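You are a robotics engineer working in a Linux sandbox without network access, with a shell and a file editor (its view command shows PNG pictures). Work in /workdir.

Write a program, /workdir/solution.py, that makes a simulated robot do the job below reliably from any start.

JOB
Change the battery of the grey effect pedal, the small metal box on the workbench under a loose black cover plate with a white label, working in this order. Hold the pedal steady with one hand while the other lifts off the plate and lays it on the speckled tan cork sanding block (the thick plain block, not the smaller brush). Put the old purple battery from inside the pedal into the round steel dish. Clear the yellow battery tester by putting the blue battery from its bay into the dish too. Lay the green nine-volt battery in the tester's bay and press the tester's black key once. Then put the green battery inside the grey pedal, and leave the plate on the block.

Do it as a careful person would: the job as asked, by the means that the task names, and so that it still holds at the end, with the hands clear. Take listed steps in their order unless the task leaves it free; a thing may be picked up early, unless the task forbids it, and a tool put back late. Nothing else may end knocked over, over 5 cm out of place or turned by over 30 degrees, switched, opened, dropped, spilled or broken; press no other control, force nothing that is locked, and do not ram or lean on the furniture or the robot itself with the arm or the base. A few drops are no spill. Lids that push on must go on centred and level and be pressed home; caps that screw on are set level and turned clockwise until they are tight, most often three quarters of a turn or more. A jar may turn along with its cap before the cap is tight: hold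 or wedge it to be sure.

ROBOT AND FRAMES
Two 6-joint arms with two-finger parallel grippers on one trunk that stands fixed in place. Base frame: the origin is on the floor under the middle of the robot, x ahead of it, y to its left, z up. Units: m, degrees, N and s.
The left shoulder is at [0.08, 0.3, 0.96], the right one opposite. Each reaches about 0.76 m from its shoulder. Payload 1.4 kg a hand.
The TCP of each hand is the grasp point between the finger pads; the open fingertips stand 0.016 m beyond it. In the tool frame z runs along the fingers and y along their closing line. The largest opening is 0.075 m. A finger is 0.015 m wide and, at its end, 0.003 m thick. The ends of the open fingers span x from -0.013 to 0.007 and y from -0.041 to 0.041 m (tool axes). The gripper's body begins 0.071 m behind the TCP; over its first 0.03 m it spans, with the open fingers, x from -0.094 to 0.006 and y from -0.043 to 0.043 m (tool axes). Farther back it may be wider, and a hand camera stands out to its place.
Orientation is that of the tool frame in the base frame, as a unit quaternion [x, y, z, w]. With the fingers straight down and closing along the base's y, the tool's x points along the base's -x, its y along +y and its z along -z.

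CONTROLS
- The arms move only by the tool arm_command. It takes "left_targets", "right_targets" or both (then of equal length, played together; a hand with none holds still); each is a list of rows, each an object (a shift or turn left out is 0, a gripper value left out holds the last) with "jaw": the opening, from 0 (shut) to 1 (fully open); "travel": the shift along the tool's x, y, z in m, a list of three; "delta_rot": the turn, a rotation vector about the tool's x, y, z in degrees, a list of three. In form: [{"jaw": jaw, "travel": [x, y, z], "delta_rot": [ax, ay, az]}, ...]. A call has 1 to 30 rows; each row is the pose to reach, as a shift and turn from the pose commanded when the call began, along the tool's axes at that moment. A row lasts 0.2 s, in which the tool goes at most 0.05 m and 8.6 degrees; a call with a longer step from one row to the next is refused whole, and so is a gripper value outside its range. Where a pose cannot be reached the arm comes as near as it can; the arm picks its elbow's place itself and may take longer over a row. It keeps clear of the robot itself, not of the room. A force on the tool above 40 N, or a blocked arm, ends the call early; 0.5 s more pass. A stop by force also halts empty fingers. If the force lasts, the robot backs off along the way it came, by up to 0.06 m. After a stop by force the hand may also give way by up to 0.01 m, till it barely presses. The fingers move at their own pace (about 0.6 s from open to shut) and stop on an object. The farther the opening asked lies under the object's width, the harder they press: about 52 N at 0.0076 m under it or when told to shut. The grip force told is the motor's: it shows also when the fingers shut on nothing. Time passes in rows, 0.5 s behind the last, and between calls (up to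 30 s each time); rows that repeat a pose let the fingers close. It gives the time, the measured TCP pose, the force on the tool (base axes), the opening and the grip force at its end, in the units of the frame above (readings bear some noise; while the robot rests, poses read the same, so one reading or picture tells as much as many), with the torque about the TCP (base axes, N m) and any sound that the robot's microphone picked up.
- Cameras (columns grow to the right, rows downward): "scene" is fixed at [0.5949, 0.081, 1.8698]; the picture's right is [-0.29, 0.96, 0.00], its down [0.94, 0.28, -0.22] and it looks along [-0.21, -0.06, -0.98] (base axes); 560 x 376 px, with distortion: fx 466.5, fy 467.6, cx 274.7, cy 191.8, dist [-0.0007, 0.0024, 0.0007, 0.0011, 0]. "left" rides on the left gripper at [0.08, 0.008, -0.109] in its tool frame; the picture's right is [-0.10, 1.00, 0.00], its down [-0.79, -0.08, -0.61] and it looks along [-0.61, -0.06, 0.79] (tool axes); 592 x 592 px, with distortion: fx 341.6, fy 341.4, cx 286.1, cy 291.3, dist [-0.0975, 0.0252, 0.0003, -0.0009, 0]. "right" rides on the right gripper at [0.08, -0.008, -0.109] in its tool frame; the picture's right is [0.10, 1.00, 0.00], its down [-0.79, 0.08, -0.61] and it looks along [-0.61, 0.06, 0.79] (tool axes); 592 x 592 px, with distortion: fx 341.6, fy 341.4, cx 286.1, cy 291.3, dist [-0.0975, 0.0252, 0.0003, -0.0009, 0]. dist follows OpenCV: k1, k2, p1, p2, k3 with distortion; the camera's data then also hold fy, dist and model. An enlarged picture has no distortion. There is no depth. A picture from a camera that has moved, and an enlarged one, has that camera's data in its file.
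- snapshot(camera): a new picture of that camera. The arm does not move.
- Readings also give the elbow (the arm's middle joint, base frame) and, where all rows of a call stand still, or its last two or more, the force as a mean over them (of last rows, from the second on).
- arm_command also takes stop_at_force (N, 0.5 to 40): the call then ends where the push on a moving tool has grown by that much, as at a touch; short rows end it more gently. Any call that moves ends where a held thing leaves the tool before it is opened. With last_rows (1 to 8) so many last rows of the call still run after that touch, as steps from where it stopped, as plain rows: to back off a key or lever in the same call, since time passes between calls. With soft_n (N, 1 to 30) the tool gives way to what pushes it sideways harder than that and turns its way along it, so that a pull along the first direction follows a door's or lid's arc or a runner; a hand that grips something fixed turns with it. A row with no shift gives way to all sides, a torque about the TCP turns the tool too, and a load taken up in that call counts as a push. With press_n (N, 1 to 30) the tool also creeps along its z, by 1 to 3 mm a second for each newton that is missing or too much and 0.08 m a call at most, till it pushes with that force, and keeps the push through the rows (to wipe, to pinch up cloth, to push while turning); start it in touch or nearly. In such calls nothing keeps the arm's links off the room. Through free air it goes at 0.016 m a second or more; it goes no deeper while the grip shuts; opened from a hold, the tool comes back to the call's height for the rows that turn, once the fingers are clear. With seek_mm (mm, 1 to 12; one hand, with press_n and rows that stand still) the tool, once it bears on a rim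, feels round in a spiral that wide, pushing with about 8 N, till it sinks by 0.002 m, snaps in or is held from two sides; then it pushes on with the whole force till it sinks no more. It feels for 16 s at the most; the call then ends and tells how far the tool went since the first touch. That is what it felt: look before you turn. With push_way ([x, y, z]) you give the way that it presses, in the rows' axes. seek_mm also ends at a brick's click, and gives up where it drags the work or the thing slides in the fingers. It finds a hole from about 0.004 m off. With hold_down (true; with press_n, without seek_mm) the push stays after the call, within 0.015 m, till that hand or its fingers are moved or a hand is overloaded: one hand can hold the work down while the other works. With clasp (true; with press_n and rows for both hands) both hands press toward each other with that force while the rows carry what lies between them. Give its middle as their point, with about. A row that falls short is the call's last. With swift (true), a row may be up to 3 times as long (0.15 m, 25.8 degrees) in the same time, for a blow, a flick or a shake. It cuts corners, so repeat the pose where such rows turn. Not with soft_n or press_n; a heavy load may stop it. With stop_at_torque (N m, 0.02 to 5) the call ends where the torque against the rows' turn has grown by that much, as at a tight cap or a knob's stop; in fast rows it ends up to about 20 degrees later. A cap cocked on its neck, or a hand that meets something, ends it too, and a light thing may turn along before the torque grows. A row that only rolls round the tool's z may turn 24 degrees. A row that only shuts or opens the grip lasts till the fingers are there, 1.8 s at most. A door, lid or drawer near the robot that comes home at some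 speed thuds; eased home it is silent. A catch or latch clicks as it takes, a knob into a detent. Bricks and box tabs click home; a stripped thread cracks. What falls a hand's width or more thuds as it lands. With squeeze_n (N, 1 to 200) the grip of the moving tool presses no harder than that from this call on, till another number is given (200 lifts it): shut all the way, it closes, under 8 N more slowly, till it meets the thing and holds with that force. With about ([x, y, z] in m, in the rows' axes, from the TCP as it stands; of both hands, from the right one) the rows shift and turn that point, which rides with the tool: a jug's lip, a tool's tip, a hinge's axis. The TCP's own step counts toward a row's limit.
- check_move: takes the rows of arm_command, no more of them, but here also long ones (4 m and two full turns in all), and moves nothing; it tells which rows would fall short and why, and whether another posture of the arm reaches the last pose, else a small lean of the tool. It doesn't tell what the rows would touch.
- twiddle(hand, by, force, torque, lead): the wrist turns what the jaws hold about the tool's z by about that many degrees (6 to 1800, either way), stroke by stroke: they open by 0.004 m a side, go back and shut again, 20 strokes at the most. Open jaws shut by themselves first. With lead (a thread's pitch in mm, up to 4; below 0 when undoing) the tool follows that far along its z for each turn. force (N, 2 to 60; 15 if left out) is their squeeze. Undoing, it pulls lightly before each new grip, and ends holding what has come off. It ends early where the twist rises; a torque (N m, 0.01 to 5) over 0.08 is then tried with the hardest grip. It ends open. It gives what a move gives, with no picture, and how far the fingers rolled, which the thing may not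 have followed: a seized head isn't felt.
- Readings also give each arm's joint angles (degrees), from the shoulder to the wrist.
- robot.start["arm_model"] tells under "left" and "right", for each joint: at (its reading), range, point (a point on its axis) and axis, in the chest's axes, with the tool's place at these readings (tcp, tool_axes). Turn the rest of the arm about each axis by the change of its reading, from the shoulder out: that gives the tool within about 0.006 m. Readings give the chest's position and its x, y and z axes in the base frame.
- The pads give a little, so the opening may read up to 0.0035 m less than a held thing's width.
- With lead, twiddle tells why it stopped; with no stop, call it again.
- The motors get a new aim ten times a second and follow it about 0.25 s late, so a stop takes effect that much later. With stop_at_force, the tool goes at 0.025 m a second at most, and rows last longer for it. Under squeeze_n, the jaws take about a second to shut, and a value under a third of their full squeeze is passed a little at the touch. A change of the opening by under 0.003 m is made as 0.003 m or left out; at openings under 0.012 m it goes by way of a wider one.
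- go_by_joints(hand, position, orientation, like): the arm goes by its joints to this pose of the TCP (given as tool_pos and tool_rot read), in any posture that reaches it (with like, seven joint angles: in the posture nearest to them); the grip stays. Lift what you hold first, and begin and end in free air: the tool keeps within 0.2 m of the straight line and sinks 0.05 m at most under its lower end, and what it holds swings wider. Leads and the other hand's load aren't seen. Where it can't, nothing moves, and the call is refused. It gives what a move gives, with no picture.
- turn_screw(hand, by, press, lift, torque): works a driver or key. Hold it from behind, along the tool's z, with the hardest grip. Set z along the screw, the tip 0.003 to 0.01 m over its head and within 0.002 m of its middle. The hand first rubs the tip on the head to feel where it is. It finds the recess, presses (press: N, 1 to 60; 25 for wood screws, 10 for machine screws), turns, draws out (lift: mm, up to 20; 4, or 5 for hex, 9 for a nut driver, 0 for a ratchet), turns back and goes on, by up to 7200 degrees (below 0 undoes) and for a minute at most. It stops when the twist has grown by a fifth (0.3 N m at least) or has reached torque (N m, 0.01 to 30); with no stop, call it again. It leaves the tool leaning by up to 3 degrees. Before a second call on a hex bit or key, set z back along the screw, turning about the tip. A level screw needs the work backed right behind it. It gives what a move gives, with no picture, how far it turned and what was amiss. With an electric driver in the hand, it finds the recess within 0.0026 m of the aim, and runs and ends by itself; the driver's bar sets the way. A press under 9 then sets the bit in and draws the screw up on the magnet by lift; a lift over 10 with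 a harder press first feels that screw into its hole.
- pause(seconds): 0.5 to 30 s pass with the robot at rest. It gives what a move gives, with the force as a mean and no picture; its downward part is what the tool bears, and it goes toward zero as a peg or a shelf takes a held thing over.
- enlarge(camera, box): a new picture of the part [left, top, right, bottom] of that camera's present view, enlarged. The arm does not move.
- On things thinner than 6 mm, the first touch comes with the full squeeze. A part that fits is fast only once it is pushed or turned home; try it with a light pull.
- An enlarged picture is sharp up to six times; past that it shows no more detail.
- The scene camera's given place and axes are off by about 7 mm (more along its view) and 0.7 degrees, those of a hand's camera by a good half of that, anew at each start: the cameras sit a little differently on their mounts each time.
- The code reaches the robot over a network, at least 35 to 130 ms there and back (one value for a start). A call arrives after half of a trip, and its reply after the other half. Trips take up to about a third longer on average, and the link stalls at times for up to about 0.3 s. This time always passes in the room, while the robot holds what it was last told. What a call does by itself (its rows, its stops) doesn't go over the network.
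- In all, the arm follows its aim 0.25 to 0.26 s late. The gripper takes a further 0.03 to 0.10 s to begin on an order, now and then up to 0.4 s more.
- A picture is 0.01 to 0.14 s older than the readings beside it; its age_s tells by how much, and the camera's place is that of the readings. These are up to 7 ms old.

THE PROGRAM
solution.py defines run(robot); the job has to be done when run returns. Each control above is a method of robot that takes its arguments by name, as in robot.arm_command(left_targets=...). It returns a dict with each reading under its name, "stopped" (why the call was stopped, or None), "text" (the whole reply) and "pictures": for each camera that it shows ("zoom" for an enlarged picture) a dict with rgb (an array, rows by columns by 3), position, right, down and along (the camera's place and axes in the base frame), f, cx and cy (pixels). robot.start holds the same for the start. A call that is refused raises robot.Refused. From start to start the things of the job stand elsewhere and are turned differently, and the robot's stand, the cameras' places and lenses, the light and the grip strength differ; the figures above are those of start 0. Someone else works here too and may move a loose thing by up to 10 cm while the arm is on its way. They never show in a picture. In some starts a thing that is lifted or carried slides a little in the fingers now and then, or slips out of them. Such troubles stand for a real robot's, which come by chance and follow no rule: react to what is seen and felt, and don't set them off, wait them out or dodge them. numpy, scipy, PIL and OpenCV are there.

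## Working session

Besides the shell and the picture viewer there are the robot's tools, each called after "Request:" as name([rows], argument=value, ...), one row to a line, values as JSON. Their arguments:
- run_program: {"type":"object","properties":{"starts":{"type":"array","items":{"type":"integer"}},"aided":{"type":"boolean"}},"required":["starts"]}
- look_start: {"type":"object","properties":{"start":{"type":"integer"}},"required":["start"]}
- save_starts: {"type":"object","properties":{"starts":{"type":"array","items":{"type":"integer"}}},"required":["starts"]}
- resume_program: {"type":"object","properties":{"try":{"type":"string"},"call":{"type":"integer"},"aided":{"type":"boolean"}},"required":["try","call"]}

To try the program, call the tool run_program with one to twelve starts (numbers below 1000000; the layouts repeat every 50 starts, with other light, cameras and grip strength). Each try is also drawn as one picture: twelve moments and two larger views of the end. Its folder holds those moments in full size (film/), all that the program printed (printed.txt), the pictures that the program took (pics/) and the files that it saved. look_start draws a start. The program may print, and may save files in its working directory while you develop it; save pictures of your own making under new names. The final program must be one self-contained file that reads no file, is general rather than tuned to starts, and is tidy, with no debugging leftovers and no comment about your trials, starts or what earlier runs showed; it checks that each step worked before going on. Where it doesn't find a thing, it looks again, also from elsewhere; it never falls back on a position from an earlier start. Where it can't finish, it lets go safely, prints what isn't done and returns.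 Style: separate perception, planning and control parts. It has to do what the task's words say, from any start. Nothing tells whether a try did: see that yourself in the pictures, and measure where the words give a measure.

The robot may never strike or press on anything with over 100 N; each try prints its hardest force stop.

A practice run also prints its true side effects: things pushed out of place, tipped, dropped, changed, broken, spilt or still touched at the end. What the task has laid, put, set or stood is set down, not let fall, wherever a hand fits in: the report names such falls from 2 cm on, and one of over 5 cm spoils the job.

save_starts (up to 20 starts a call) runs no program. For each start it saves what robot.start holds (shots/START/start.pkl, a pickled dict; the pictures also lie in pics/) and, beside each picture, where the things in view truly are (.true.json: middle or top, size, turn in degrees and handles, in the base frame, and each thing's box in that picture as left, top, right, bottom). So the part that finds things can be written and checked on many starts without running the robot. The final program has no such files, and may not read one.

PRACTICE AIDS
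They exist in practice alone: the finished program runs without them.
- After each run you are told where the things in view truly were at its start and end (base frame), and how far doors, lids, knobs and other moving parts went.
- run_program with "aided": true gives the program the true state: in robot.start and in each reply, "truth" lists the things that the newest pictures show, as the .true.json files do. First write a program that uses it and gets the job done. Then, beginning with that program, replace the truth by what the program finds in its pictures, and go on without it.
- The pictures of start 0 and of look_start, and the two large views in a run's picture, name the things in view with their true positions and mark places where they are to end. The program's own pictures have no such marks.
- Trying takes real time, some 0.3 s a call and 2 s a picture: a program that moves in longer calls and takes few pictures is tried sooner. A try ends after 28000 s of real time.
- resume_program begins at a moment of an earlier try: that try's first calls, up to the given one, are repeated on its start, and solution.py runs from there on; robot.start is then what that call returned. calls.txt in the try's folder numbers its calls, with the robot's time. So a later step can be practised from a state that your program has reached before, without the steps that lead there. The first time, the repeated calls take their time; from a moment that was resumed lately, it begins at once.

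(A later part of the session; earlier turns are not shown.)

Request:
run_program(starts=[31,32,33,34,35,36,37,38,39], aided=true)

```text
start 31: the program ran to its end; ended at 414 s after 230 calls; force stops 1, the hardest at 40 N; side effects: none; picture: runs/021_start31/film.png
truly, at the start (base frame, m): grey effect pedal middle [0.52, 0.03, 0.904], turned 0.0 degrees; pedal base plate middle [0.495, 0.036, 0.929], turned 0.0 degrees; sanding block middle [0.433, 0.127, 0.895], turned 1.0 degrees; old nine-volt battery middle [0.548, 0.029, 0.904], turned -90.0 degrees; steel parts dish middle [0.6, 0.2, 0.901], turned -90.0 degrees; blue nine-volt battery middle [0.552, -0.125, 0.902], turned -90.0 degrees; green nine-volt battery middle [0.425, -0.063, 0.888], turned -65.0 degrees; tester bay top [0.552, -0.123, 0.894], turned -90.0 degrees; battery test key middle [0.552, -0.185, 0.909], slid to -0.0 (shut 0.0, open 0.002); battery tester middle [0.57, -0.15, 0.893], turned -90.0 degrees; top bench drawer middle [0.585, -0.57, 0.76], slid to 0.0 (shut 0.0, open 0.36); desoldering wick middle [0.741, 0.214, 0.884], turned -20.0 degrees; red plectrum middle [0.714, 0.145, 0.881], turned -60.0 degrees; spare guitar neck middle [0.728, -0.409, 0.89], turned -90.0 degrees; blue plectrum middle [0.71, 0.109, 0.881], turned 10.0 degrees
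truly, at the end (base frame, m): grey effect pedal middle [0.52, 0.029, 0.904], turned -1.0 degrees; pedal base plate middle [0.44, 0.125, 0.911], turned 1.0 degrees; sanding block middle [0.433, 0.127, 0.895], turned 1.0 degrees; old nine-volt battery middle [0.601, 0.173, 0.902], turned 0.0 degrees; steel parts dish middle [0.6, 0.2, 0.901], turned -90.0 degrees; blue nine-volt battery middle [0.59, 0.219, 0.902], turned -150.0 degrees; green nine-volt battery middle [0.555, 0.031, 0.904], turned -102.0 degrees; tester bay top [0.555, -0.121, 0.894], turned -91.0 degrees; battery test key middle [0.553, -0.182, 0.909], slid to -0.0 (shut 0.0, open 0.002); battery tester middle [0.572, -0.147, 0.893], turned -91.0 degrees; grey pedal jack middle [0.496, -0.009, 0.902], turned to 0.0 degrees (shut 0.0, open 8.0)
truly, parts that move: battery test key slides from 0 (shut) to 2 (open) mm: -0 at the start, -0 to 2 on the way, -0 at the end; top bench drawer slides from 0 (shut) to 360 (open) mm: 0 at the start, 0 to 0 on the way, 0 at the end; grey pedal jack turns from 0 (shut) to 8 (open) degrees: 0 at the start, 0 to 0 on the way, 0 at the end
Trying again: the right arm stopped (stopped in row 2 (right hand): the force on the tool passed its limit at 40 N (the readings are from after the stop); the commanded pose is now the measured one).
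The battery is changed.
real time 610

start 32: the program ran to its end; ended at 404 s after 239 calls; force stops 0; side effects: none; picture: runs/021_start32/film.png
truly, at the start (base frame, m): grey effect pedal middle [0.52, -0.02, 0.904], turned 0.0 degrees; pedal base plate middle [0.495, -0.014, 0.929], turned 0.0 degrees; sanding block middle [0.447, 0.178, 0.895], turned 26.0 degrees; old nine-volt battery middle [0.548, -0.021, 0.904], turned -90.0 degrees; steel parts dish middle [0.6, 0.15, 0.901], turned -90.0 degrees; blue nine-volt battery middle [0.552, -0.175, 0.902], turned -90.0 degrees; green nine-volt battery middle [0.416, -0.055, 0.888], turned 52.0 degrees; tester bay top [0.552, -0.173, 0.894], turned -90.0 degrees; battery test key middle [0.552, -0.235, 0.909], slid to -0.0 (shut 0.0, open 0.002); battery tester middle [0.57, -0.2, 0.893], turned -90.0 degrees; grey pedal jack middle [0.496, -0.059, 0.902], turned to 0.0 degrees (shut 0.0, open 8.0); pot holding block middle [0.725, 0.305, 0.895], turned -90.0 degrees; volume pot middle [0.725, 0.32, 0.903], turned -90.0 degrees; desoldering wick middle [0.741, 0.164, 0.884], turned -20.0 degrees; top bench drawer middle [0.585, -0.62, 0.76], slid to 0.0 (shut 0.0, open 0.36)
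truly, at the end (base frame, m): grey effect pedal middle [0.518, -0.021, 0.904], turned 0.0 degrees; pedal base plate middle [0.451, 0.179, 0.911], turned 25.0 degrees; old nine-volt battery middle [0.599, 0.126, 0.902], turned 0.0 degrees; steel parts dish middle [0.6, 0.15, 0.901], turned -90.0 degrees; blue nine-volt battery middle [0.601, 0.177, 0.902], turned 0.0 degrees; green nine-volt battery middle [0.548, -0.02, 0.904], turned -89.0 degrees; tester bay top [0.558, -0.178, 0.894], turned -89.0 degrees; battery test key middle [0.559, -0.239, 0.909], slid to -0.0 (shut 0.0, open 0.002); battery tester middle [0.576, -0.204, 0.893], turned -89.0 degrees; grey pedal jack middle [0.495, -0.06, 0.902], turned to 0.0 degrees (shut 0.0, open 8.0)
truly, parts that move: battery test key slides from 0 (shut) to 2 (open) mm: -0 at the start, -0 to 2 on the way, -0 at the end; grey pedal jack turns from 0 (shut) to 8 (open) degrees: 0 at the start, 0 to 0 on the way, 0 at the end; top bench drawer slides from 0 (shut) to 360 (open) mm: 0 at the start, 0 to 0 on the way, 0 at the end
The battery is changed.
real time 571

start 33: the program ran to its end; ended at 357 s after 182 calls; force stops 0; side effects: none; picture: runs/021_start33/film.png
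truly, at the start (base frame, m): grey effect pedal middle [0.52, 0.03, 0.904], turned 0.0 degrees; pedal base plate middle [0.495, 0.036, 0.929], turned 0.0 degrees; sanding block middle [0.445, 0.135, 0.895], turned 32.0 degrees; old nine-volt battery middle [0.548, 0.029, 0.904], turned -90.0 degrees; steel parts dish middle [0.607, 0.154, 0.901], turned 180.0 degrees; blue nine-volt battery middle [0.552, -0.125, 0.902], turned -90.0 degrees; green nine-volt battery middle [0.432, -0.099, 0.888], turned 47.0 degrees; tester bay top [0.552, -0.123, 0.894], turned -90.0 degrees; battery test key middle [0.552, -0.185, 0.909], slid to -0.0 (shut 0.0, open 0.002); battery tester middle [0.57, -0.15, 0.893], turned -90.0 degrees; top bench drawer middle [0.585, -0.57, 0.76], slid to 0.0 (shut 0.0, open 0.36); desoldering wick middle [0.741, 0.214, 0.884], turned -20.0 degrees; red plectrum middle [0.714, 0.145, 0.881], turned -60.0 degrees; spare guitar neck middle [0.728, -0.409, 0.89], turned -90.0 degrees; blue plectrum middle [0.71, 0.109, 0.881], turned 10.0 degrees
truly, at the end (base frame, m): grey effect pedal middle [0.52, 0.031, 0.904], turned -3.0 degrees; pedal base plate middle [0.447, 0.134, 0.911], turned 33.0 degrees; old nine-volt battery middle [0.607, 0.127, 0.902], turned 0.0 degrees; steel parts dish middle [0.607, 0.154, 0.901], turned 180.0 degrees; blue nine-volt battery middle [0.59, 0.173, 0.902], turned -149.0 degrees; green nine-volt battery middle [0.549, 0.031, 0.904], turned -93.0 degrees; tester bay top [0.554, -0.129, 0.894], turned -89.0 degrees; battery test key middle [0.555, -0.19, 0.909], slid to -0.0 (shut 0.0, open 0.002); battery tester middle [0.572, -0.155, 0.893], turned -89.0 degrees; grey pedal jack middle [0.494, -0.007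, 0.902], turned to 0.0 degrees (shut 0.0, open 8.0)
truly, parts that move: battery test key slides from 0 (shut) to 2 (open) mm: -0 at the start, -0 to 2 on the way, -0 at the end; top bench drawer slides from 0 (shut) to 360 (open) mm: 0 at the start, 0 to 0 on the way, 0 at the end; grey pedal jack turns from 0 (shut) to 8 (open) degrees: 0 at the start, 0 to 0 on the way, 0 at the end
The battery is changed.
real time 547

start 34: the program ran to its end; ended at 322 s after 178 calls; force stops 0; side effects: none; picture: runs/021_start34/film.png
truly, at the start (base frame, m): grey effect pedal middle [0.47, -0.02, 0.904], turned 0.0 degrees; pedal base plate middle [0.445, -0.014, 0.929], turned 0.0 degrees; sanding block middle [0.398, 0.175, 0.895], turned 112.0 degrees; old nine-volt battery middle [0.498, -0.021, 0.904], turned -90.0 degrees; steel parts dish middle [0.55, 0.15, 0.901], turned -90.0 degrees; blue nine-volt battery middle [0.502, -0.175, 0.902], turned -90.0 degrees; green nine-volt battery middle [0.429, -0.186, 0.888], turned 153.0 degrees; tester bay top [0.502, -0.173, 0.894], turned -90.0 degrees; battery test key middle [0.502, -0.235, 0.909], slid to -0.0 (shut 0.0, open 0.002); battery tester middle [0.52, -0.2, 0.893], turned -90.0 degrees; pot holding block middle [0.675, 0.305, 0.895], turned -90.0 degrees; volume pot middle [0.675, 0.32, 0.903], turned -90.0 degrees; red hookup wire middle [0.675, 0.288, 0.908], turned -90.0 degrees; desoldering wick middle [0.691, 0.164, 0.884], turned -20.0 degrees; scorched soldering board middle [0.715, 0.315, 0.883], turned -90.0 degrees; top bench drawer middle [0.535, -0.62, 0.76], slid to 0.0 (shut 0.0, open 0.36)
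truly, at the end (base frame, m): grey effect pedal middle [0.47, -0.021, 0.904], turned 1.0 degrees; pedal base plate middle [0.399, 0.174, 0.911], turned -68.0 degrees; sanding block middle [0.398, 0.175, 0.895], turned 112.0 degrees; old nine-volt battery middle [0.552, 0.123, 0.902], turned -1.0 degrees; steel parts dish middle [0.55, 0.15, 0.901], turned -90.0 degrees; blue nine-volt battery middle [0.536, 0.171, 0.902], turned -150.0 degrees; green nine-volt battery middle [0.502, -0.02, 0.904], turned -88.0 degrees; tester bay top [0.499, -0.173, 0.894], turned -89.0 degrees; battery test key middle [0.499, -0.235, 0.909], slid to -0.0 (shut 0.0, open 0.002); battery tester middle [0.516, -0.199, 0.893], turned -89.0 degrees; grey pedal jack middle [0.446, -0.06, 0.902], turned to -0.0 degrees (shut 0.0, open 8.0); volume pot middle [0.675, 0.32, 0.903], turned -90.0 degrees; pot holding block middle [0.675, 0.305, 0.895], turned -90.0 degrees; red hookup wire middle [0.675, 0.288, 0.908], turned -90.0 degrees
truly, parts that move: battery test key slides from 0 (shut) to 2 (open) mm: -0 at the start, -0 to 2 on the way, -0 at the end; top bench drawer slides from 0 (shut) to 360 (open) mm: 0 at the start, 0 to 0 on the way, 0 at the end; grey pedal jack turns from 0 (shut) to 8 (open) degrees: 0 at the start, 0 to 0 on the way, -0 at the end
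The battery is changed.
real time 474

start 35: the program ran to its end; ended at 412 s after 223 calls; force stops 1, the hardest at 40 N; side effects: none; picture: runs/021_start35/film.png
truly, at the start (base frame, m): grey effect pedal middle [0.52, -0.02, 0.904], turned 0.0 degrees; pedal base plate middle [0.495, -0.014, 0.929], turned 0.0 degrees; sanding block middle [0.478, 0.258, 0.895], turned 88.0 degrees; old nine-volt battery middle [0.548, -0.021, 0.904], turned -90.0 degrees; steel parts dish middle [0.6, 0.15, 0.901], turned -90.0 degrees; blue nine-volt battery middle [0.552, -0.175, 0.902], turned -90.0 degrees; green nine-volt battery middle [0.407, -0.166, 0.888], turned 103.0 degrees; tester bay top [0.552, -0.173, 0.894], turned -90.0 degrees; battery test key middle [0.552, -0.235, 0.909], slid to -0.0 (shut 0.0, open 0.002); battery tester middle [0.57, -0.2, 0.893], turned -90.0 degrees; grey pedal jack middle [0.496, -0.059, 0.902], turned to 0.0 degrees (shut 0.0, open 8.0); pot holding block middle [0.725, 0.305, 0.895], turned -90.0 degrees; desoldering wick middle [0.741, 0.164, 0.884], turned -20.0 degrees; top bench drawer middle [0.585, -0.62, 0.76], slid to 0.0 (shut 0.0, open 0.36)
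truly, at the end (base frame, m): grey effect pedal middle [0.519, -0.021, 0.904], turned 0.0 degrees; pedal base plate middle [0.479, 0.258, 0.911], turned -91.0 degrees; old nine-volt battery middle [0.586, 0.132, 0.902], turned -31.0 degrees; steel parts dish middle [0.6, 0.15, 0.901], turned -90.0 degrees; blue nine-volt battery middle [0.606, 0.176, 0.902], turned -30.0 degrees; green nine-volt battery middle [0.548, -0.021, 0.904], turned -89.0 degrees; tester bay top [0.554, -0.172, 0.894], turned -90.0 degrees; battery test key middle [0.553, -0.234, 0.909], slid to -0.0 (shut 0.0, open 0.002); battery tester middle [0.571, -0.199, 0.893], turned -90.0 degrees; grey pedal jack middle [0.495, -0.059, 0.902], turned to 0.0 degrees (shut 0.0, open 8.0)
truly, parts that move: battery test key slides from 0 (shut) to 2 (open) mm: -0 at the start, -0 to 2 on the way, -0 at the end; grey pedal jack turns from 0 (shut) to 8 (open) degrees: 0 at the start, 0 to 0 on the way, 0 at the end; top bench drawer slides from 0 (shut) to 360 (open) mm: 0 at the start, 0 to 0 on the way, 0 at the end
Trying again: the left arm stopped (stopped in row 2 (left hand): the force on the tool passed its limit at 40 N (the readings are from after the stop); the commanded pose is now the measured one).
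The battery is changed.
real time 591

start 36: the program ran to its end; ended at 324 s after 175 calls; force stops 0; side effects: none; picture: runs/021_start36/film.png
truly, at the start (base frame, m): grey effect pedal middle [0.47, -0.02, 0.904], turned 0.0 degrees; pedal base plate middle [0.445, -0.014, 0.929], turned 0.0 degrees; sanding block middle [0.405, 0.171, 0.895], turned 128.0 degrees; old nine-volt battery middle [0.498, -0.021, 0.904], turned -90.0 degrees; steel parts dish middle [0.55, 0.15, 0.901], turned -90.0 degrees; blue nine-volt battery middle [0.502, -0.175, 0.902], turned -90.0 degrees; green nine-volt battery middle [0.408, -0.181, 0.888], turned -148.0 degrees; tester bay top [0.502, -0.173, 0.894], turned -90.0 degrees; battery test key middle [0.502, -0.235, 0.909], slid to -0.0 (shut 0.0, open 0.002); battery tester middle [0.52, -0.2, 0.893], turned -90.0 degrees; grey pedal jack middle [0.446, -0.059, 0.902], turned to 0.0 degrees (shut 0.0, open 8.0); pot holding block middle [0.675, 0.305, 0.895], turned -90.0 degrees; volume pot middle [0.675, 0.32, 0.903], turned -90.0 degrees; red hookup wire middle [0.675, 0.288, 0.908], turned -90.0 degrees; desoldering wick middle [0.691, 0.164, 0.884], turned -20.0 degrees; scorched soldering board middle [0.715, 0.315, 0.883], turned -90.0 degrees
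truly, at the end (base frame, m): grey effect pedal middle [0.47, -0.019, 0.904], turned -1.0 degrees; pedal base plate middle [0.401, 0.178, 0.911], turned -52.0 degrees; sanding block middle [0.405, 0.171, 0.895], turned 128.0 degrees; old nine-volt battery middle [0.535, 0.132, 0.902], turned -120.0 degrees; steel parts dish middle [0.55, 0.15, 0.901], turned -90.0 degrees; blue nine-volt battery middle [0.57, 0.17, 0.902], turned -59.0 degrees; green nine-volt battery middle [0.502, -0.02, 0.904], turned -91.0 degrees; tester bay top [0.502, -0.173, 0.894], turned -90.0 degrees; battery test key middle [0.502, -0.235, 0.909], slid to -0.0 (shut 0.0, open 0.002); battery tester middle [0.52, -0.199, 0.893], turned -90.0 degrees; grey pedal jack middle [0.446, -0.058, 0.902], turned to 0.0 degrees (shut 0.0, open 8.0); volume pot middle [0.675, 0.32, 0.903], turned -90.0 degrees; pot holding block middle [0.675, 0.305, 0.895], turned -90.0 degrees; red hookup wire middle [0.675, 0.288, 0.908], turned -90.0 degrees
truly, parts that move: battery test key slides from 0 (shut) to 2 (open) mm: -0 at the start, -0 to 2 on the way, -0 at the end; grey pedal jack turns from 0 (shut) to 8 (open) degrees: 0 at the start, 0 to 0 on the way, 0 at the end; top bench drawer slides from 0 (shut) to 360 (open) mm: 0 at the start, 0 to 0 on the way, 0 at the end
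The battery is changed.
real time 517

start 37: the program ran to its end; ended at 456 s after 233 calls; force stops 0; side effects: none; picture: runs/021_start37/film.png
truly, at the start (base frame, m): grey effect pedal middle [0.52, 0.03, 0.904], turned 0.0 degrees; pedal base plate middle [0.495, 0.036, 0.929], turned 0.0 degrees; sanding block middle [0.435, 0.199, 0.895], turned -169.0 degrees; old nine-volt battery middle [0.548, 0.029, 0.904], turned -90.0 degrees; steel parts dish middle [0.6, 0.2, 0.901], turned -90.0 degrees; blue nine-volt battery middle [0.552, -0.125, 0.902], turned -90.0 degrees; green nine-volt battery middle [0.469, -0.079, 0.888], turned -149.0 degrees; tester bay top [0.552, -0.123, 0.894], turned -90.0 degrees; battery test key middle [0.552, -0.185, 0.909], slid to -0.0 (shut 0.0, open 0.002); battery tester middle [0.57, -0.15, 0.893], turned -90.0 degrees; grey pedal jack middle [0.496, -0.009, 0.902], turned to 0.0 degrees (shut 0.0, open 8.0); top bench drawer middle [0.585, -0.57, 0.76], slid to 0.0 (shut 0.0, open 0.36); pot holding block middle [0.725, 0.355, 0.895], turned -90.0 degrees; red hookup wire middle [0.725, 0.338, 0.908], turned -90.0 degrees; volume pot middle [0.725, 0.37, 0.903], turned -90.0 degrees; desoldering wick middle [0.741, 0.214, 0.884], turned -20.0 degrees
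truly, at the end (base frame, m): grey effect pedal middle [0.52, 0.028, 0.904], turned 0.0 degrees; pedal base plate middle [0.44, 0.199, 0.911], turned 12.0 degrees; sanding block middle [0.435, 0.199, 0.895], turned -169.0 degrees; old nine-volt battery middle [0.584, 0.219, 0.902], turned 29.0 degrees; steel parts dish middle [0.6, 0.2, 0.901], turned -90.0 degrees; blue nine-volt battery middle [0.58, 0.181, 0.902], turned -149.0 degrees; green nine-volt battery middle [0.546, 0.029, 0.904], turned -89.0 degrees; tester bay top [0.555, -0.123, 0.894], turned -90.0 degrees; battery test key middle [0.555, -0.185, 0.909], slid to -0.0 (shut 0.0, open 0.002); battery tester middle [0.573, -0.15, 0.893], turned -90.0 degrees; grey pedal jack middle [0.496, -0.01, 0.902], turned to 0.0 degrees (shut 0.0, open 8.0)
truly, parts that move: battery test key slides from 0 (shut) to 2 (open) mm: -0 at the start, -0 to 2 on the way, -0 at the end; grey pedal jack turns from 0 (shut) to 8 (open) degrees: 0 at the start, 0 to 0 on the way, 0 at the end; top bench drawer slides from 0 (shut) to 360 (open) mm: 0 at the start, 0 to 0 on the way, 0 at the end
The battery is changed.
real time 651

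start 38: the program ran to its end; ended at 358 s after 196 calls; force stops 0; side effects: none; picture: runs/021_start38/film.png
truly, at the start (base frame, m): grey effect pedal middle [0.52, 0.03, 0.904], turned 0.0 degrees; pedal base plate middle [0.495, 0.036, 0.929], turned 0.0 degrees; sanding block middle [0.433, 0.187, 0.895], turned 96.0 degrees; old nine-volt battery middle [0.548, 0.029, 0.904], turned -90.0 degrees; steel parts dish middle [0.592, 0.225, 0.901], turned 87.0 degrees; blue nine-volt battery middle [0.552, -0.125, 0.902], turned -90.0 degrees; green nine-volt battery middle [0.415, -0.037, 0.888], turned 147.0 degrees; tester bay top [0.552, -0.123, 0.894], turned -90.0 degrees; battery test key middle [0.552, -0.185, 0.909], slid to -0.0 (shut 0.0, open 0.002); battery tester middle [0.57, -0.15, 0.893], turned -90.0 degrees; top bench drawer middle [0.585, -0.57, 0.76], slid to 0.0 (shut 0.0, open 0.36); pot holding block middle [0.725, 0.355, 0.895], turned -90.0 degrees; red hookup wire middle [0.725, 0.338, 0.908], turned -90.0 degrees; volume pot middle [0.725, 0.37, 0.903], turned -90.0 degrees; desoldering wick middle [0.741, 0.214, 0.884], turned -20.0 degrees; red plectrum middle [0.714, 0.145, 0.881], turned -60.0 degrees
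truly, at the end (base frame, m): grey effect pedal middle [0.521, 0.032, 0.904], turned 1.0 degrees; pedal base plate middle [0.435, 0.184, 0.911], turned -83.0 degrees; old nine-volt battery middle [0.594, 0.199, 0.902], turned -2.0 degrees; steel parts dish middle [0.592, 0.225, 0.901], turned 87.0 degrees; blue nine-volt battery middle [0.572, 0.244, 0.902], turned -151.0 degrees; green nine-volt battery middle [0.553, 0.034, 0.904], turned -90.0 degrees; tester bay top [0.554, -0.122, 0.894], turned -90.0 degrees; battery test key middle [0.554, -0.184, 0.909], slid to -0.0 (shut 0.0, open 0.002); battery tester middle [0.572, -0.149, 0.893], turned -90.0 degrees; grey pedal jack middle [0.498, -0.007, 0.902], turned to 0.0 degrees (shut 0.0, open 8.0)
truly, parts that move: battery test key slides from 0 (shut) to 2 (open) mm: -0 at the start, -0 to 2 on the way, -0 at the end; top bench drawer slides from 0 (shut) to 360 (open) mm: 0 at the start, 0 to 0 on the way, 0 at the end; grey pedal jack turns from 0 (shut) to 8 (open) degrees: 0 at the start, 0 to 0 on the way, 0 at the end
The battery is changed.
real time 504

start 39: the program ran to its end; ended at 346 s after 158 calls; force stops 0; side effects: none; picture: runs/021_start39/film.png
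truly, at the start (base frame, m): grey effect pedal middle [0.52, -0.07, 0.904], turned 0.0 degrees; pedal base plate middle [0.495, -0.064, 0.929], turned 0.0 degrees; sanding block middle [0.44, 0.051, 0.895], turned 75.0 degrees; old nine-volt battery middle [0.548, -0.071, 0.904], turned -90.0 degrees; steel parts dish middle [0.6, 0.1, 0.901], turned -90.0 degrees; blue nine-volt battery middle [0.552, -0.225, 0.902], turned -90.0 degrees; green nine-volt battery middle [0.475, -0.144, 0.888], turned 179.0 degrees; tester bay top [0.552, -0.223, 0.894], turned -90.0 degrees; battery test key middle [0.552, -0.285, 0.909], slid to -0.0 (shut 0.0, open 0.002); battery tester middle [0.57, -0.25, 0.893], turned -90.0 degrees; grey pedal jack middle [0.496, -0.109, 0.902], turned to 0.0 degrees (shut 0.0, open 8.0); volume pot middle [0.725, 0.27, 0.903], turned -90.0 degrees; pot holding block middle [0.725, 0.255, 0.895], turned -90.0 degrees; red hookup wire middle [0.725, 0.238, 0.908], turned -90.0 degrees
truly, at the end (base frame, m): grey effect pedal middle [0.523, -0.061, 0.904], turned -8.0 degrees; pedal base plate middle [0.441, 0.049, 0.911], turned -105.0 degrees; sanding block middle [0.44, 0.05, 0.895], turned 75.0 degrees; old nine-volt battery middle [0.588, -0.131, 0.888], turned -150.0 degrees; steel parts dish middle [0.6, 0.1, 0.901], turned -90.0 degrees; blue nine-volt battery middle [0.552, -0.225, 0.902], turned -90.0 degrees; green nine-volt battery middle [0.475, -0.144, 0.888], turned 179.0 degrees; tester bay top [0.552, -0.223, 0.894], turned -90.0 degrees; battery test key middle [0.552, -0.285, 0.909], slid to -0.0 (shut 0.0, open 0.002); battery tester middle [0.57, -0.25, 0.893], turned -90.0 degrees; grey pedal jack middle [0.494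, -0.096, 0.902], turned to 0.0 degrees (shut 0.0, open 8.0)
truly, parts that move: battery test key slides from 0 (shut) to 2 (open) mm: -0 at the start, -0 to -0 on the way, -0 at the end; grey pedal jack turns from 0 (shut) to 8 (open) degrees: 0 at the start, 0 to 0 on the way, 0 at the end; top bench drawer slides from 0 (shut) to 360 (open) mm: 0 at the start, 0 to 0 on the way, 0 at the end
Trying again: the plate is not where it was.
Trying again: the dish is not where it was.
Stopping: the dish cannot be found.
Not done: put the purple battery into the dish; put the blue battery into the dish; test the green battery; put the green battery into the pedal; check the result
real time 591
```

```bash
cd /workdir/runs; cat ../dev/fn.sh; ls 021_start39 | head -100; wc -l 021_start39/trace.txt; grep -n "PRINT" 021_start39/trace.txt
```

```text
f () 
{ 
    grep -v "^   #" $1/trace.txt | sed -n "$2" | python3 -c "
import sys,re
keep=sys.argv[1].split(',')
for l in sys.stdin:
    l=l.rstrip()
    if l.startswith(('  look','  survey')):
        h=re.match(r'  (look #\d+ \w+ \S+ corr \[.*?\]|survey #\d+ \S+)',l); parts=[p for p in l[h.end():].strip().split(' | ') if p[:3] in keep]; l=re.sub(r'\s+',' ',h.group(1)+' '+' | '.join(parts))
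    print(l[:200])" $3
}
calls.txt
film
film.png
looks.pkl
pics
printed.txt
solution.py
trace.txt
v005_scene.jpg
v008_left.jpg
v012_right.jpg
v014_right.jpg
v016_right.jpg
v019_right.jpg
v021_right.jpg
v023_right.jpg
v027_left.jpg
v029_scene.jpg
v033_right.jpg
v035_right.jpg
v038_right.jpg
v040_right.jpg
v043_right.jpg
v047_left.jpg
v049_left.jpg
v052_left.jpg
v054_left.jpg
v056_left.jpg
v059_left.jpg
v065_left.jpg
v071_left.jpg
v074_left.jpg
v076_left.jpg
v078_left.jpg
v080_left.jpg
v088_left.jpg
v090_scene.jpg
v092_right.jpg
v095_right.jpg
v097_right.jpg
v099_right.jpg
v101_right.jpg
v105_right.jpg
v107_right.jpg
v109_right.jpg
v110_scene.jpg
v111_scene.jpg
v113_right.jpg
v115_right.jpg
v117_right.jpg
v119_right.jpg
v121_right.jpg
v123_right.jpg
v125_right.jpg
v127_right.jpg
v129_right.jpg
v131_right.jpg
v133_right.jpg
v135_right.jpg
v137_right.jpg
v139_right.jpg
v141_right.jpg
v143_right.jpg
v145_right.jpg
v147_right.jpg
v148_right.jpg
v150_right.jpg
v152_right.jpg
v154_right.jpg
232 021_start39/trace.txt
36:PRINT Trying again: the plate is not where it was.
152:PRINT Trying again: the dish is not where it was.
211:PRINT Stopping: the dish cannot be found.
231:PRINT Not done: put the purple battery into the dish; put the blue battery into the dish; test the green battery; put the green battery into the pedal; check the result
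```

View /workdir/runs/021_start39/film.png

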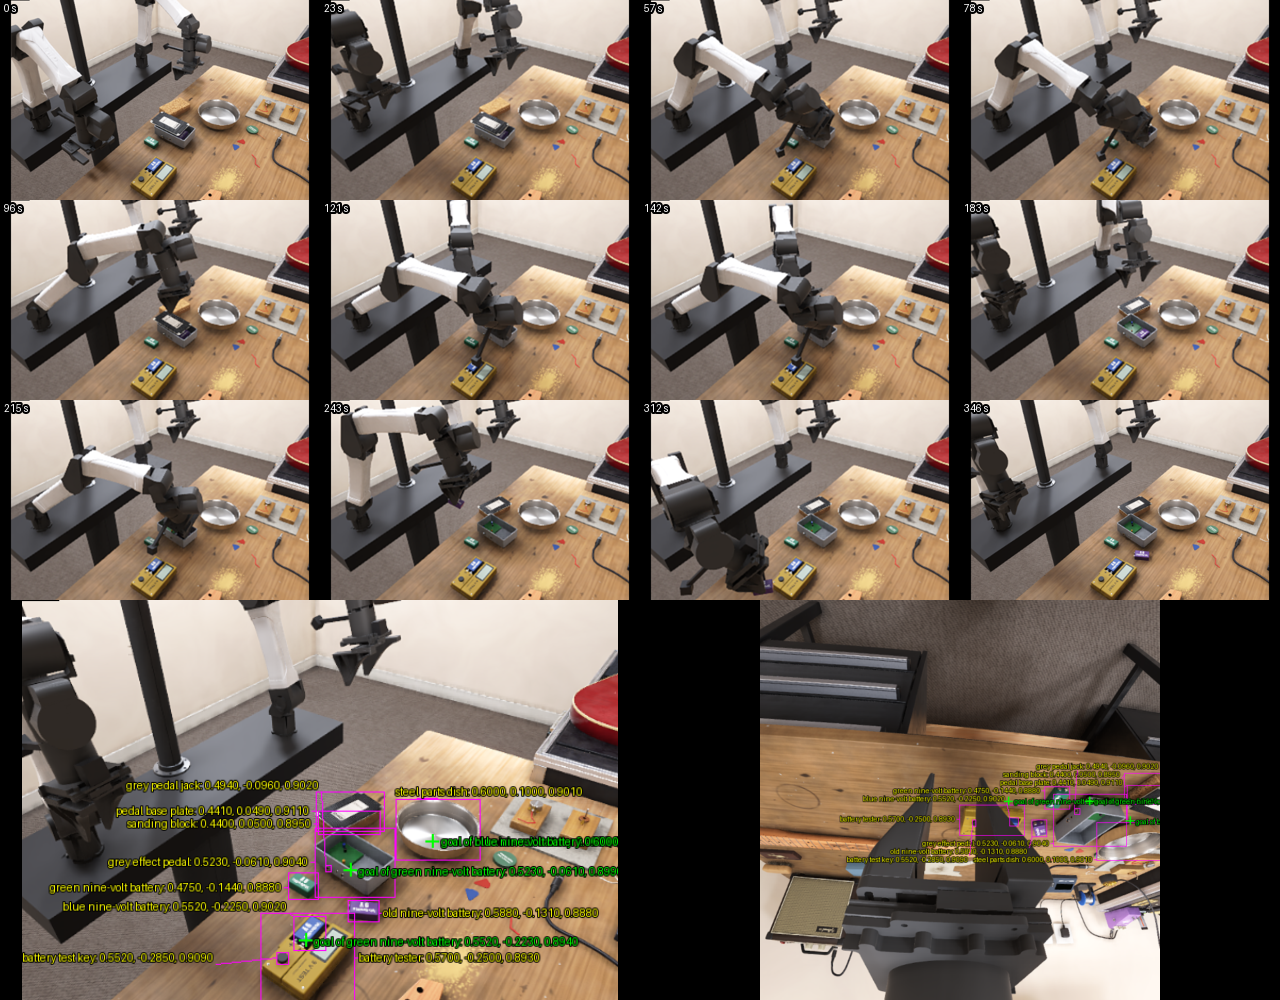

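```bash
cd /workdir; cat src/34_scene.py src/64_lookout.py src/32_search.py
```

```text
# ======================================================================================
# Perception: keeping track of the things
# ======================================================================================

class Scene:
    """Where the things of the job are believed to be."""

    def __init__(self):
        self.pedal, self.plate = Thing("pedal", pedal_shape()), Thing("plate", plate_shape())
        self.tester, self.block = Thing("tester", tester_shape()), Thing("block", block_shape())
        self.dish = Thing("dish", dish_shape())
        self.purple, self.blue, self.green = self.batteries = [
            Thing(f"{colour} battery", battery_shape(colour)) for colour in ("purple", "blue", "green")]
        self.things = [self.plate, self.pedal, self.tester, self.block, self.dish, *self.batteries]

    def standing(self, *but):
        return [t for t in self.things if t.pose is not None and not t.held and t not in but]

    def covered(self, thing):
        """Whether the plate lies over a thing."""
        if self.plate.pose is None or thing.pose is None or self.plate.held:
            return False
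        offset = self.plate.pose.p - thing.pose.p
        return np.linalg.norm(offset[:2]) < 0.04 and offset[2] > 0.01

    def exposed(self):
        """The things worth looking for: not those in a hand or under the plate."""
        for thing in self.things:
            hidden = (thing is self.block and self.covered(thing)
                      or thing is self.purple and self.covered(self.pedal))
            if not thing.held and not hidden:
                yield thing

    def loose(self, thing):
        """Whether a thing may lie on others, in any attitude."""
        return thing in self.batteries or (thing is self.plate and thing.pose is not None)

    def support(self, xy, *but):
        """The height of the uppermost surface at a place."""
        heights = BENCH + np.arange(140) * 0.5 * MM
        column = np.c_[np.tile(xy[:2], (len(heights), 1)), heights]
        solid = [heights[t.shape.distance(t.pose.local(column)) < 0.2 * MM] for t in self.standing(*but)]
        return np.concatenate([[BENCH], *solid]).max()

    def skyline(self, xy, radius, *but):
        """The top of the tallest thing within a radius of a place."""
        tops = [BENCH]
        for thing in self.standing(*but):
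            beside = np.abs(thing.pose.local([*xy[:2], thing.pose.p[2]])) - thing.shape.extent
            if np.linalg.norm(np.maximum(beside, 0)) < radius:
                tops.append(thing.top)
        return max(tops)

    def floors(self, thing, pose):
        """Heights on which a thing may lie level: under its middle, and under all of it."""
        if thing is self.plate:
            return [self.skyline(pose.p, MM, thing)]
        spots = [pose.p, *pose(np.array(list(itertools.product((-0.8, 0.8), repeat=3))) * thing.shape.extent)]
        heights = [self.support(spot, thing) for spot in spots]
        return sorted({heights[0], max(heights)})

    def settled(self, thing):
        """The level pose on a surface that is nearest to where the thing is believed to be."""
        axes, half = upright(thing)
        frame = thing.pose @ axes
        z = min(self.floors(thing, thing.pose) + half[2], key=lambda z: abs(z - frame.p[2]))
        return Pose((*frame.p[:2], z), turn(Z, frame.yaw)) @ axes.inverse()

    @staticmethod
    def borne_out(fit, thing):
        if fit.seen[thing.name] < 14:
            return False
        if thing.shape.colour is None:
            return fit.quality(thing) >= 0.52
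        return fit.quality(thing) >= 0.6 and fit.colouring(thing) > 0.3

    def track(self, view, camera_spread, screens=(), close=True):
        """Match a picture with the beliefs; gives the fit, the things in it, and those missing.

        Only a close picture moves a belief. `screens` are further things that hide others.
        """
        others = self.standing() + list(screens)
        subjects = [t for t in self.standing() if len(Edges(view, view.pose, t, others)) >= 14
                    and not (close and np.linalg.norm(t.pose.p - view.pose.p) > 0.42)]
        fit, missing = None, []
        while subjects:
            last, fit = fit, Fit(view, camera_spread,
                                 [(t, t.doubt if close else t.doubt + ROUGH) for t in subjects],
                                 [t for t in others if t not in subjects])
            if last is None:
                fit.search()
            else:
                fit.poses = [last.camera] + [last.pose_of(thing) for thing in subjects]
                fit.refine((3, 2, 1.5, 1.5))
            found = [thing for thing in subjects if self.borne_out(fit, thing)]
            missing += [t for t in subjects if t not in found and fit.quality(t) < 0.35
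                        and fit.seen[t.name] >= 20 and fit.shown[t.name] > 0.4]
            if found == subjects:
                level = np.diag([0, 0, 1, 1, 1, 0])
                for thing in found * close:
                    thing.pose, thing.trust = fit.pose_of(thing), max(thing.trust, fit.quality(thing))
                    thing.doubt = FINE + level @ fit.covariance(thing) @ level
                return fit, found, missing
            subjects = found
        return None, [], missing

    def find(self, thing, view, camera, screens=(), least=0.0):
        """Look all over a picture for a match of at least this quality; tells if there is one."""
        others, best = self.standing(thing) + list(screens), (0, None)
        for odds, pose, doubt in self._guesses(thing, view, camera):
            fit = Fit(view, spread(0, 0), [(thing.at(pose), doubt)], others, camera)
            fit.search(draws=16 if doubt is TUMBLED else 8, keep=2)
            quality, shown = fit.quality(thing), fit.shown[thing.name]
            merit = odds + quality * min(1, 0.7 + shown / 2) - 0.004 * fit.cost
            if (merit > best[0] and shown > 0.3 + 0.3 * thing.trust and quality >= least
                    and self.borne_out(fit, thing) and not self._clashes(thing, fit.pose_of(thing))):
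                best = merit, fit
                if merit > 0.87:
                    break
        if best[1] is None:
            return False
        self._adopt(thing, best[1].pose_of(thing), best[1].covariance(thing))
        return True

    def _clashes(self, thing, pose):
        """Whether a pose would put a thing well inside another that has been measured."""
        core = pose(0.6 * thing.shape.balls[:, :3])
        return self.loose(thing) and any(
            other.measured and other.shape.distance(other.pose.local(core)).min() < -2 * MM
            for other in self.standing(thing))

    def _adopt(self, thing, pose, doubt):
        """Believe a pose, the way round that is likeliest, and level if it is nearly so."""
        twins = [pose @ twin for twin in thing.shape.twins]
        if thing.pose is not None:
            twins.sort(key=lambda twin: twin.gap(thing.pose)[1])
        elif thing is self.pedal and self.plate.pose is not None:
            twins.sort(key=lambda twin: twin.local(self.plate.pose.p)[0])
        thing.pose, thing.doubt, thing.trust = twins[0], ROUGH + doubt, 0.0
        if self.loose(thing) and np.less(thing.pose.gap(self.settled(thing)), (6 * MM, 6)).all():
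            thing.pose, thing.doubt = self.settled(thing), ROUGH

    def _guesses(self, thing, view, camera):
        """Poses that the thing may have in a picture: (bonus for being likely, pose, spread)."""
        shape, level, loose = thing.shape, spread(4 * MM, 6, 0, 0), self.loose(thing)
        for pose in self._first_guesses(thing):
            yield 0.15 * (loose and thing.pose is None), pose, level
        if thing.pose is not None:
            yield -0.05 * (abs(thing.pose.R[2, 2]) < 0.7), thing.pose, thing.doubt + level
        floor = BENCH + (0.015 if loose else 2 * self.pedal.shape.foot * (thing is self.plate))
        top = floor + shape.foot + shape.extent[2]
        spots = [spot for spot in Overhead(view, camera, top).spots(shape) if spot[0] > 0.25]
        if not loose:
            for _, x, y, yaw in spots:
                yield 0.0, Pose((x, y, floor + shape.foot), turn(Z, yaw)), level
            return
        sides = [np.eye(3), turn(X, 90), turn(Y, 90), turn(Y, -90)] if shape.colour else [np.eye(3)]
        for side, (_, x, y, yaw) in itertools.product(sides, spots[:3]):
            R, height = turn(Z, yaw) @ side, np.abs(side[2]) @ shape.extent
            sight = np.array([x, y, top]) - camera.p

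            def over(level_of_floor):
                return Pose(camera.p + sight * (level_of_floor + height - camera.p[2]) / sight[2], R)
            floors = {floor for z in (BENCH, 0.895, 0.91, 0.925) for floor in self.floors(thing, over(z))}
            for floor in sorted(floors):
                if any(abs(floor - z) < MM for z in self.floors(thing, over(floor))):
                    yield -0.05 * (side[2, 2] < 0.5), over(floor), level
            if abs(side[2, 0]) < 0.5:
                yield -0.12 - 0.05 * (side[2, 2] < 0.5), over(np.mean(list(floors)) + 3 * MM), TUMBLED

    def _first_guesses(self, thing):
        """Where the task's words put a thing: under the plate, in the pedal or in the bay."""
        if thing is self.pedal and self.plate.pose is not None:
            under = Pose([*self.plate.pose.p[:2], BENCH + thing.shape.foot], turn(Z, self.plate.pose.yaw))
            return [under @ Pose(X * x * MM) for x in (24, -24, 12, -12, 0)]
        if thing is self.purple and self.pedal.pose is not None:
            return [self.pedal.pose @ Pose(COMPARTMENT + Z * thing.shape.foot, turn(Z, -90))]
        if thing is self.blue and self.tester.pose is not None:
            return [self.tester.pose @ Pose(BAY + Z * thing.shape.foot)]
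        return []

    @staticmethod
    def read_print(battery, view, camera):
        """Turn the belief about a battery end for end if the print on its face says so."""
        word = np.array([(x, y, 8.5) for x in (-16, -14, -12, -10, 9, 11, 13) for y in (3, 4.5, 6)]) * MM
        pose = battery.pose @ Pose(R=turn(X, 180 * (battery.pose.R[2, 2] < -0.5)))
        poses = [pose @ twin for twin in battery.shape.twins]
        pixels = np.array([view.project(pose(word), camera) for pose in poses])
        shown = view.shows(pixels).all(0)
        if shown.sum() >= 8 and pose.R[:, 2] @ unit(camera.p - pose.p) > 0.3:
            here, there = view.sample(view.rgb.min(-1), pixels[:, shown]).mean(1)
            battery.pose = poses[int(there > 1.1 * here)]

    @staticmethod
    def bare_places(view, camera):
        """Places on the bare bench, each with its distance from anything else in the picture."""
        chart = Overhead(view, camera, BENCH)
        valid, wood = chart.look("valid") > 0.5, chart.look("wood")
        bare = cv2.medianBlur(np.uint8((wood > 0.5) | ~valid), 5)
        room = cv2.distanceTransform(bare, cv2.DIST_L2, 5) * chart.CELL * valid
        # The bench begins at the row from which on most of what is in view is wood.
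        share = wood[:, 40:-40].sum(1) / np.maximum(valid[:, 40:-40].sum(1), 1)
        edge = np.argmax(np.cumsum(0.4 - share[:140]))
        room = np.minimum(room, 0.7 * chart.CELL * (np.arange(len(room)) - edge)[:, None])
        return [(chart.CORNER + chart.CELL * np.array([i, j]), room[i, j])
                for i in range(40, 200, 8) for j in range(110, 370, 8) if room[i, j] > 0.028]


class Calibration:
    """Where a tool truly is: offsets of the joints and a twist, learned from its camera."""

    def __init__(self, model):
        self.model, self.state, self.last = model, np.zeros(12), None
        self.cov = np.zeros((12, 12))
        self.cov[:6, :6] = np.diag(np.square([0.3, 0.7, 0.9, 1.3, 1.3, 2.0]))
        self.cov[6:, 6:] = spread(11 * MM, 1.0, 6 * MM)

    def pose(self, q):
        return self.model.forward(q + self.state[:6])[0].nudged(self.state[6:])

    def solve(self, poses):
        """Joint readings at which the tool truly has these poses, and their margins."""
        back = Rotation.from_rotvec(-self.state[9:]).as_matrix()
        q, margin = self.model.inverse(poses.p.reshape(-1, 3) - self.state[6:9],
                                       back @ poses.R.reshape(-1, 3, 3))
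        shape = poses.p.shape[:-1]
        return (q - self.state[:6]).reshape(*shape, 6), margin.reshape(shape)

    def _slopes(self, q, point):
        tool, slopes = self.model.slopes(q + self.state[:6])
        slopes = np.hstack([slopes, np.eye(6)])
        slopes[:3] += np.cross(slopes[3:].T, point - self.pose(q).p).T
        return slopes

    def expect(self, q, camera):
        """The spread of the camera's pose; it has grown with the way since the last picture."""
        way = 1.0 if self.last is None else min(1.0, np.linalg.norm(q - self.last) / 30)
        self.cov[6:, 6:] += spread((0.6 + 1.0 * way) * MM, 0.08 + 0.3 * way)
        self.last, slopes = q, self._slopes(q, camera.p)
        return slopes @ self.cov @ slopes.T

    def learn(self, q, fit):
        slopes = self._slopes(q, fit.priors[0].p)
        before, after = slopes @ self.cov @ slopes.T, fit.covariance()
        gain = self.cov @ slopes.T @ np.linalg.inv(before)
        self.state = self.state + gain @ fit.priors[0].twist_to(fit.camera)
        self.cov = self.cov - gain @ (before - after) @ gain.T


# ======================================================================================
# Control: both hands, and getting the cameras to where they see
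# ======================================================================================

class Crew:
    """The two hands, which keep out of each other's way."""

    def __init__(self, robot, planner):
        self.planner, self.holder = planner, None
        self.left, self.right = self.hands = Hand(robot, "left"), Hand(robot, "right")

    def free(self):
        return [hand for hand in self.hands if hand is not self.holder]

    def idle(self):
        return [hand for hand in self.free() if hand.load is None]

    def carrier(self):
        return next((hand for hand in self.hands if hand.load is not None), None)

    def fixed(self):
        """The hand that stays where it is, as an obstacle."""
        return [self.holder.obstacle()] if self.holder else []

    def screens(self, hand):
        return [other.obstacle() for other in self.hands if other is not hand]

    def travel(self, hand, q):
        """Over everything to a place above `q`, once the other hand is out of the way."""
        self.park(*(other for other in self.idle() if other is not hand))
        self._travel(hand, q)

    def _travel(self, hand, q):
        route = self.planner.route(hand, q, self.screens(hand))
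        hand.follow(route, 0.15 if hand.load is None else 0.11)

    def park(self, *hands):
        for hand in hands:
            rest = Pose((0.27, 0.34 * hand.sign, 1.06), lean(0, 15))
            if hand.pose.gap(rest)[0] > 0.04:
                self._travel(hand, hand.angles(rest))

    def withdraw(self, hand):
        """Straight up till the fingers and their load are over the things around them."""
        height = self.planner.headroom(hand.pose, hand.tip_balls())
        if height > 0:
            hand.rise(height + 2 * MM)


class Lookout:
    """Takes pictures and keeps the scene and the hands' calibrations up to date."""

    SWEEP = [(0.44, 0.12), (0.44, -0.12), (0.56, 0.2), (0.56, -0.2), (0.42, 0.32), (0.42, -0.32),
             (0.54, 0.02), (0.54, -0.02), (0.64, 0.3), (0.64, -0.3), (0.62, 0.08), (0.62, -0.08)]

    def __init__(self, robot, scene, planner, crew):
        self.robot, self.scene, self.planner, self.crew = robot, scene, planner, crew
        self.gains, self.last = None, None

    def look(self, hand, *wanted):
        """One picture from a hand: it places the hand, its load and the things in view.

        Gives the things that it shows; those `wanted` or missing are sought all over it.
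        """
        scene, view, screens = self.scene, hand.view(), self.crew.screens(hand)
        if hand.load is not None:
            hand.check_grip(view, scene.standing())
            screens.append(hand.load)
        camera_spread = hand.calibration.expect(hand.drive.q, view.pose)
        fit, seen, missing = scene.track(view, camera_spread, screens)
        camera, found = fit.camera if fit else view.pose, []
        for thing in scene.things:
            if thing in missing:
                thing.doubt, thing.trust = thing.doubt + ROUGH, min(thing.trust, 0.62)
            quality = fit.quality(thing) if thing in seen else 0.0
            if thing in missing or thing in wanted and (not quality or max(quality, thing.trust) < 0.86):
                least = min(0.85, max(thing.trust, 0.62 * (thing not in wanted)) + 0.05)
                found.append(scene.find(thing, view, camera, screens, max(least, quality + 0.05)))
        if any(found):
            fit, seen, _ = scene.track(view, camera_spread, screens)
        if fit:
            hand.calibration.learn(hand.drive.q, fit)
            self.last = view, fit.camera
        if hand.load is not None:
            hand.load.pose = hand.pose @ hand.grip.inverse()
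        return seen

    def survey(self):
        """A picture from the fixed camera, with the idle hands out of it; gives what it shows."""
        scene = self.scene
        self.crew.park(*self.crew.idle())
        view = View(self.robot.snapshot(camera="scene")["pictures"]["scene"],
                    1.0 if self.gains is None else self.gains)
        for hand in self.crew.hands:
            hand.hide_in(view)
        if self.gains is None:
            self.gains = view.balance()
        fit, seen, _ = scene.track(view, spread(3 * MM, 0.2), close=False)
        camera = fit.camera if fit else view.pose
        if len(self.crew.idle()) == 2:
            self.planner.places = scene.bare_places(view, camera)
        return seen + [thing for thing in scene.exposed() if thing not in seen
                       and scene.find(thing, view, camera, least=0.68 * thing.measured)]

    def look_at(self, point, thing, distance, swing=0.0, hand=None):
        """Look at a point with the given hand or the nearer one; tells if the thing is seen."""
        carrier = self.crew.carrier()
        viewers = [carrier] if carrier else self.crew.free()
        for viewer in sorted(viewers, key=lambda h: (h is not hand, -h.sign * point[1])):
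            q = self.planner.viewpoint(viewer, point, distance, swing, self.crew.fixed())
            if q is not None:
                self.crew.travel(viewer, q)
                return thing in self.look(viewer, thing)
        return False

    def inspect(self, thing, hand=None):
        """Measure a thing from close by, seeking it all over the bench if need be."""
        for point, distance, swing in self._leads(thing):
            thing.trust = 0.0
            if self.look_at(point, thing, distance, swing, hand):
                if (np.linalg.norm(thing.pose.p - point) < 0.04 and distance < 0.15
                        or self.look_at(thing.pose.p, thing, 0.105, 0.0, hand)):
                    if thing in self.scene.batteries:
                        self.scene.read_print(thing, *self.last)
                    return
        raise Stuck(f"the {thing.name} cannot be found")

    def _leads(self, thing):
        """Points to look at, each with a distance and a swing of the hand."""
        if thing.pose is not None:
            yield thing.pose.p, 0.105, 0
            thing.doubt = thing.doubt + ROUGH
        self.survey()
        for distance, swing in ((0.105, 0), (0.13, 50), (0.09, -50)):
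            if thing.pose is not None:
                yield thing.pose.p, distance, swing
        for swing, (x, y) in itertools.product((0, 45), self.SWEEP):
            yield np.array([x, y, BENCH]), 0.16, swing

    def get_ready(self):
        """Raise the hands, find the things from above, and calibrate each hand's camera."""
        crew = self.crew
        for hand in crew.hands:
            if hand.pose.p[2] < 0.98:
                hand.go(Pose((0.28, 0.3 * hand.sign, 1.0), lean(0, 4)), 0.12)
        self.survey()
        for hand in crew.hands:
            for x, y in ((0.46, 0.1), (0.5, 0.24), (0.46, 0.34)):
                crew.travel(hand, self.planner.viewpoint(hand, np.array([x, y * hand.sign, BENCH]), 0.16))
                if hand.calibrate_mount():
                    break
            self.look(hand)


# ======================================================================================
# Perception: finding a thing anywhere on the bench
# ======================================================================================

class Overhead:
    """A picture redrawn as a map of a level plane (rows along x, columns along y)."""

    CORNER, CELLS, CELL = np.array([0.20, -0.48]), (260, 480), 2 * MM

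    def __init__(self, view, camera, z):
        fine = np.stack(np.indices(2 * np.array(self.CELLS)), -1) * self.CELL / 2 + self.CORNER
        points = np.concatenate([fine - self.CELL / 4, np.full(fine.shape[:2] + (1,), z)], -1)
        pixels = view.project(points, camera)
        sight = unit(points - camera.p)
        self.valid = view.shows(pixels) & (sight @ camera.R[:, 2] > 0.3) & (sight[..., 2] < -0.2)
        self.rgb, self.z = view.sample(view.rgb, pixels), z
        self._looks = {}

    def _coarse(self, image):
        return cv2.resize(np.float32(image), self.CELLS[::-1], interpolation=cv2.INTER_AREA)

    def look(self, name):
        """How much each cell has of a look, from 0 to 1."""
        if name not in self._looks:
            self._looks[name] = self._coarse(self._look(name) * self.valid)
        return self._looks[name]

    def _look(self, name):
        if name == "valid":
            return self.valid
        rgb = cv2.GaussianBlur(self.rgb, (0, 0), 1.0)
        if name in TINTS:
            return tint(rgb, name)
        warm, yellow, light = CHANNELS["warm"](rgb), CHANNELS["yellow"](rgb), rgb.mean(-1)
        bench = self.valid & (warm > 0.5)
        if not bench.any():
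            return np.zeros_like(light)
        wood_warm, wood_yellow, wood_light = (np.median(v[bench]) for v in (warm, yellow, light))
        tan, light = ramp(warm / wood_warm, 0.45, 0.7), light / wood_light
        if name == "yellow":
            return ramp(yellow - wood_yellow, 0.35, 0.7)
        if name == "wood":
            return tan * ramp(yellow - wood_yellow, 0.7, 0.35)
        if name == "dark":
            return ramp(light, 0.9, 0.65) * (1 - tan)
        if name == "pale":
            return ramp(light, 0.55, 0.85) * (1 - tan)
        blue = cv2.GaussianBlur(self.rgb[..., 1:].mean(-1), (0, 0), 0.8) / wood_light
        bends = [np.abs(cv2.filter2D(blue, -1, np.outer(*k))) for k in itertools.permutations(
            ([0, 0, 0, 1, 0, 0, 0], [-1, 0, 0, 2, 0, 0, -1]))]
        rough = cv2.medianBlur(np.float32(cv2.blur(np.minimum(*bends), (5, 5))), 5)
        return ramp(rough / np.median(rough[bench]), 1.5, 3.5) * tan * ramp(light, 0.6, 0.9)

    def spots(self, shape, count=4):
        """The places where the shape's patches fit best: (score, x, y, yaw), best first."""
        reach = int(np.linalg.norm(shape.extent[:2]) / self.CELL) + 12
        u, v = np.mgrid[-reach:reach + 1, -reach:reach + 1] * self.CELL / MM
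        yaws = np.arange(0, shape.period, 15)
        scores = np.zeros((len(yaws), *self.CELLS), np.float32)
        for score, c, s in zip(scores, np.cos(np.radians(yaws)), np.sin(np.radians(yaws))):
            x, y = c * u + s * v, c * v - s * u
            for look, weight, area, hole in shape.patches:
                mask = np.float32(area(x, y) & ~hole(x, y))
                total, seen = (cv2.filter2D(self.look(name), -1, mask / mask.sum(),
                                            borderType=cv2.BORDER_CONSTANT) for name in (look, "valid"))
                score += weight * total / np.maximum(seen, 0.7 if weight > 0 else 0.2)
        found = []
        for _ in range(count):
            k, i, j = np.unravel_index(scores.argmax(), scores.shape)
            found.append((float(scores[k, i, j]), *(self.CORNER + self.CELL * np.array([i, j])), yaws[k]))
            near = np.hypot(*(np.indices(self.CELLS).T - (i, j)).T) * self.CELL < shape.extent[0]
            scores[(np.abs(wrap(yaws - yaws[k], shape.period)) <= 45)[:, None, None] & near] = -1
        return found
```

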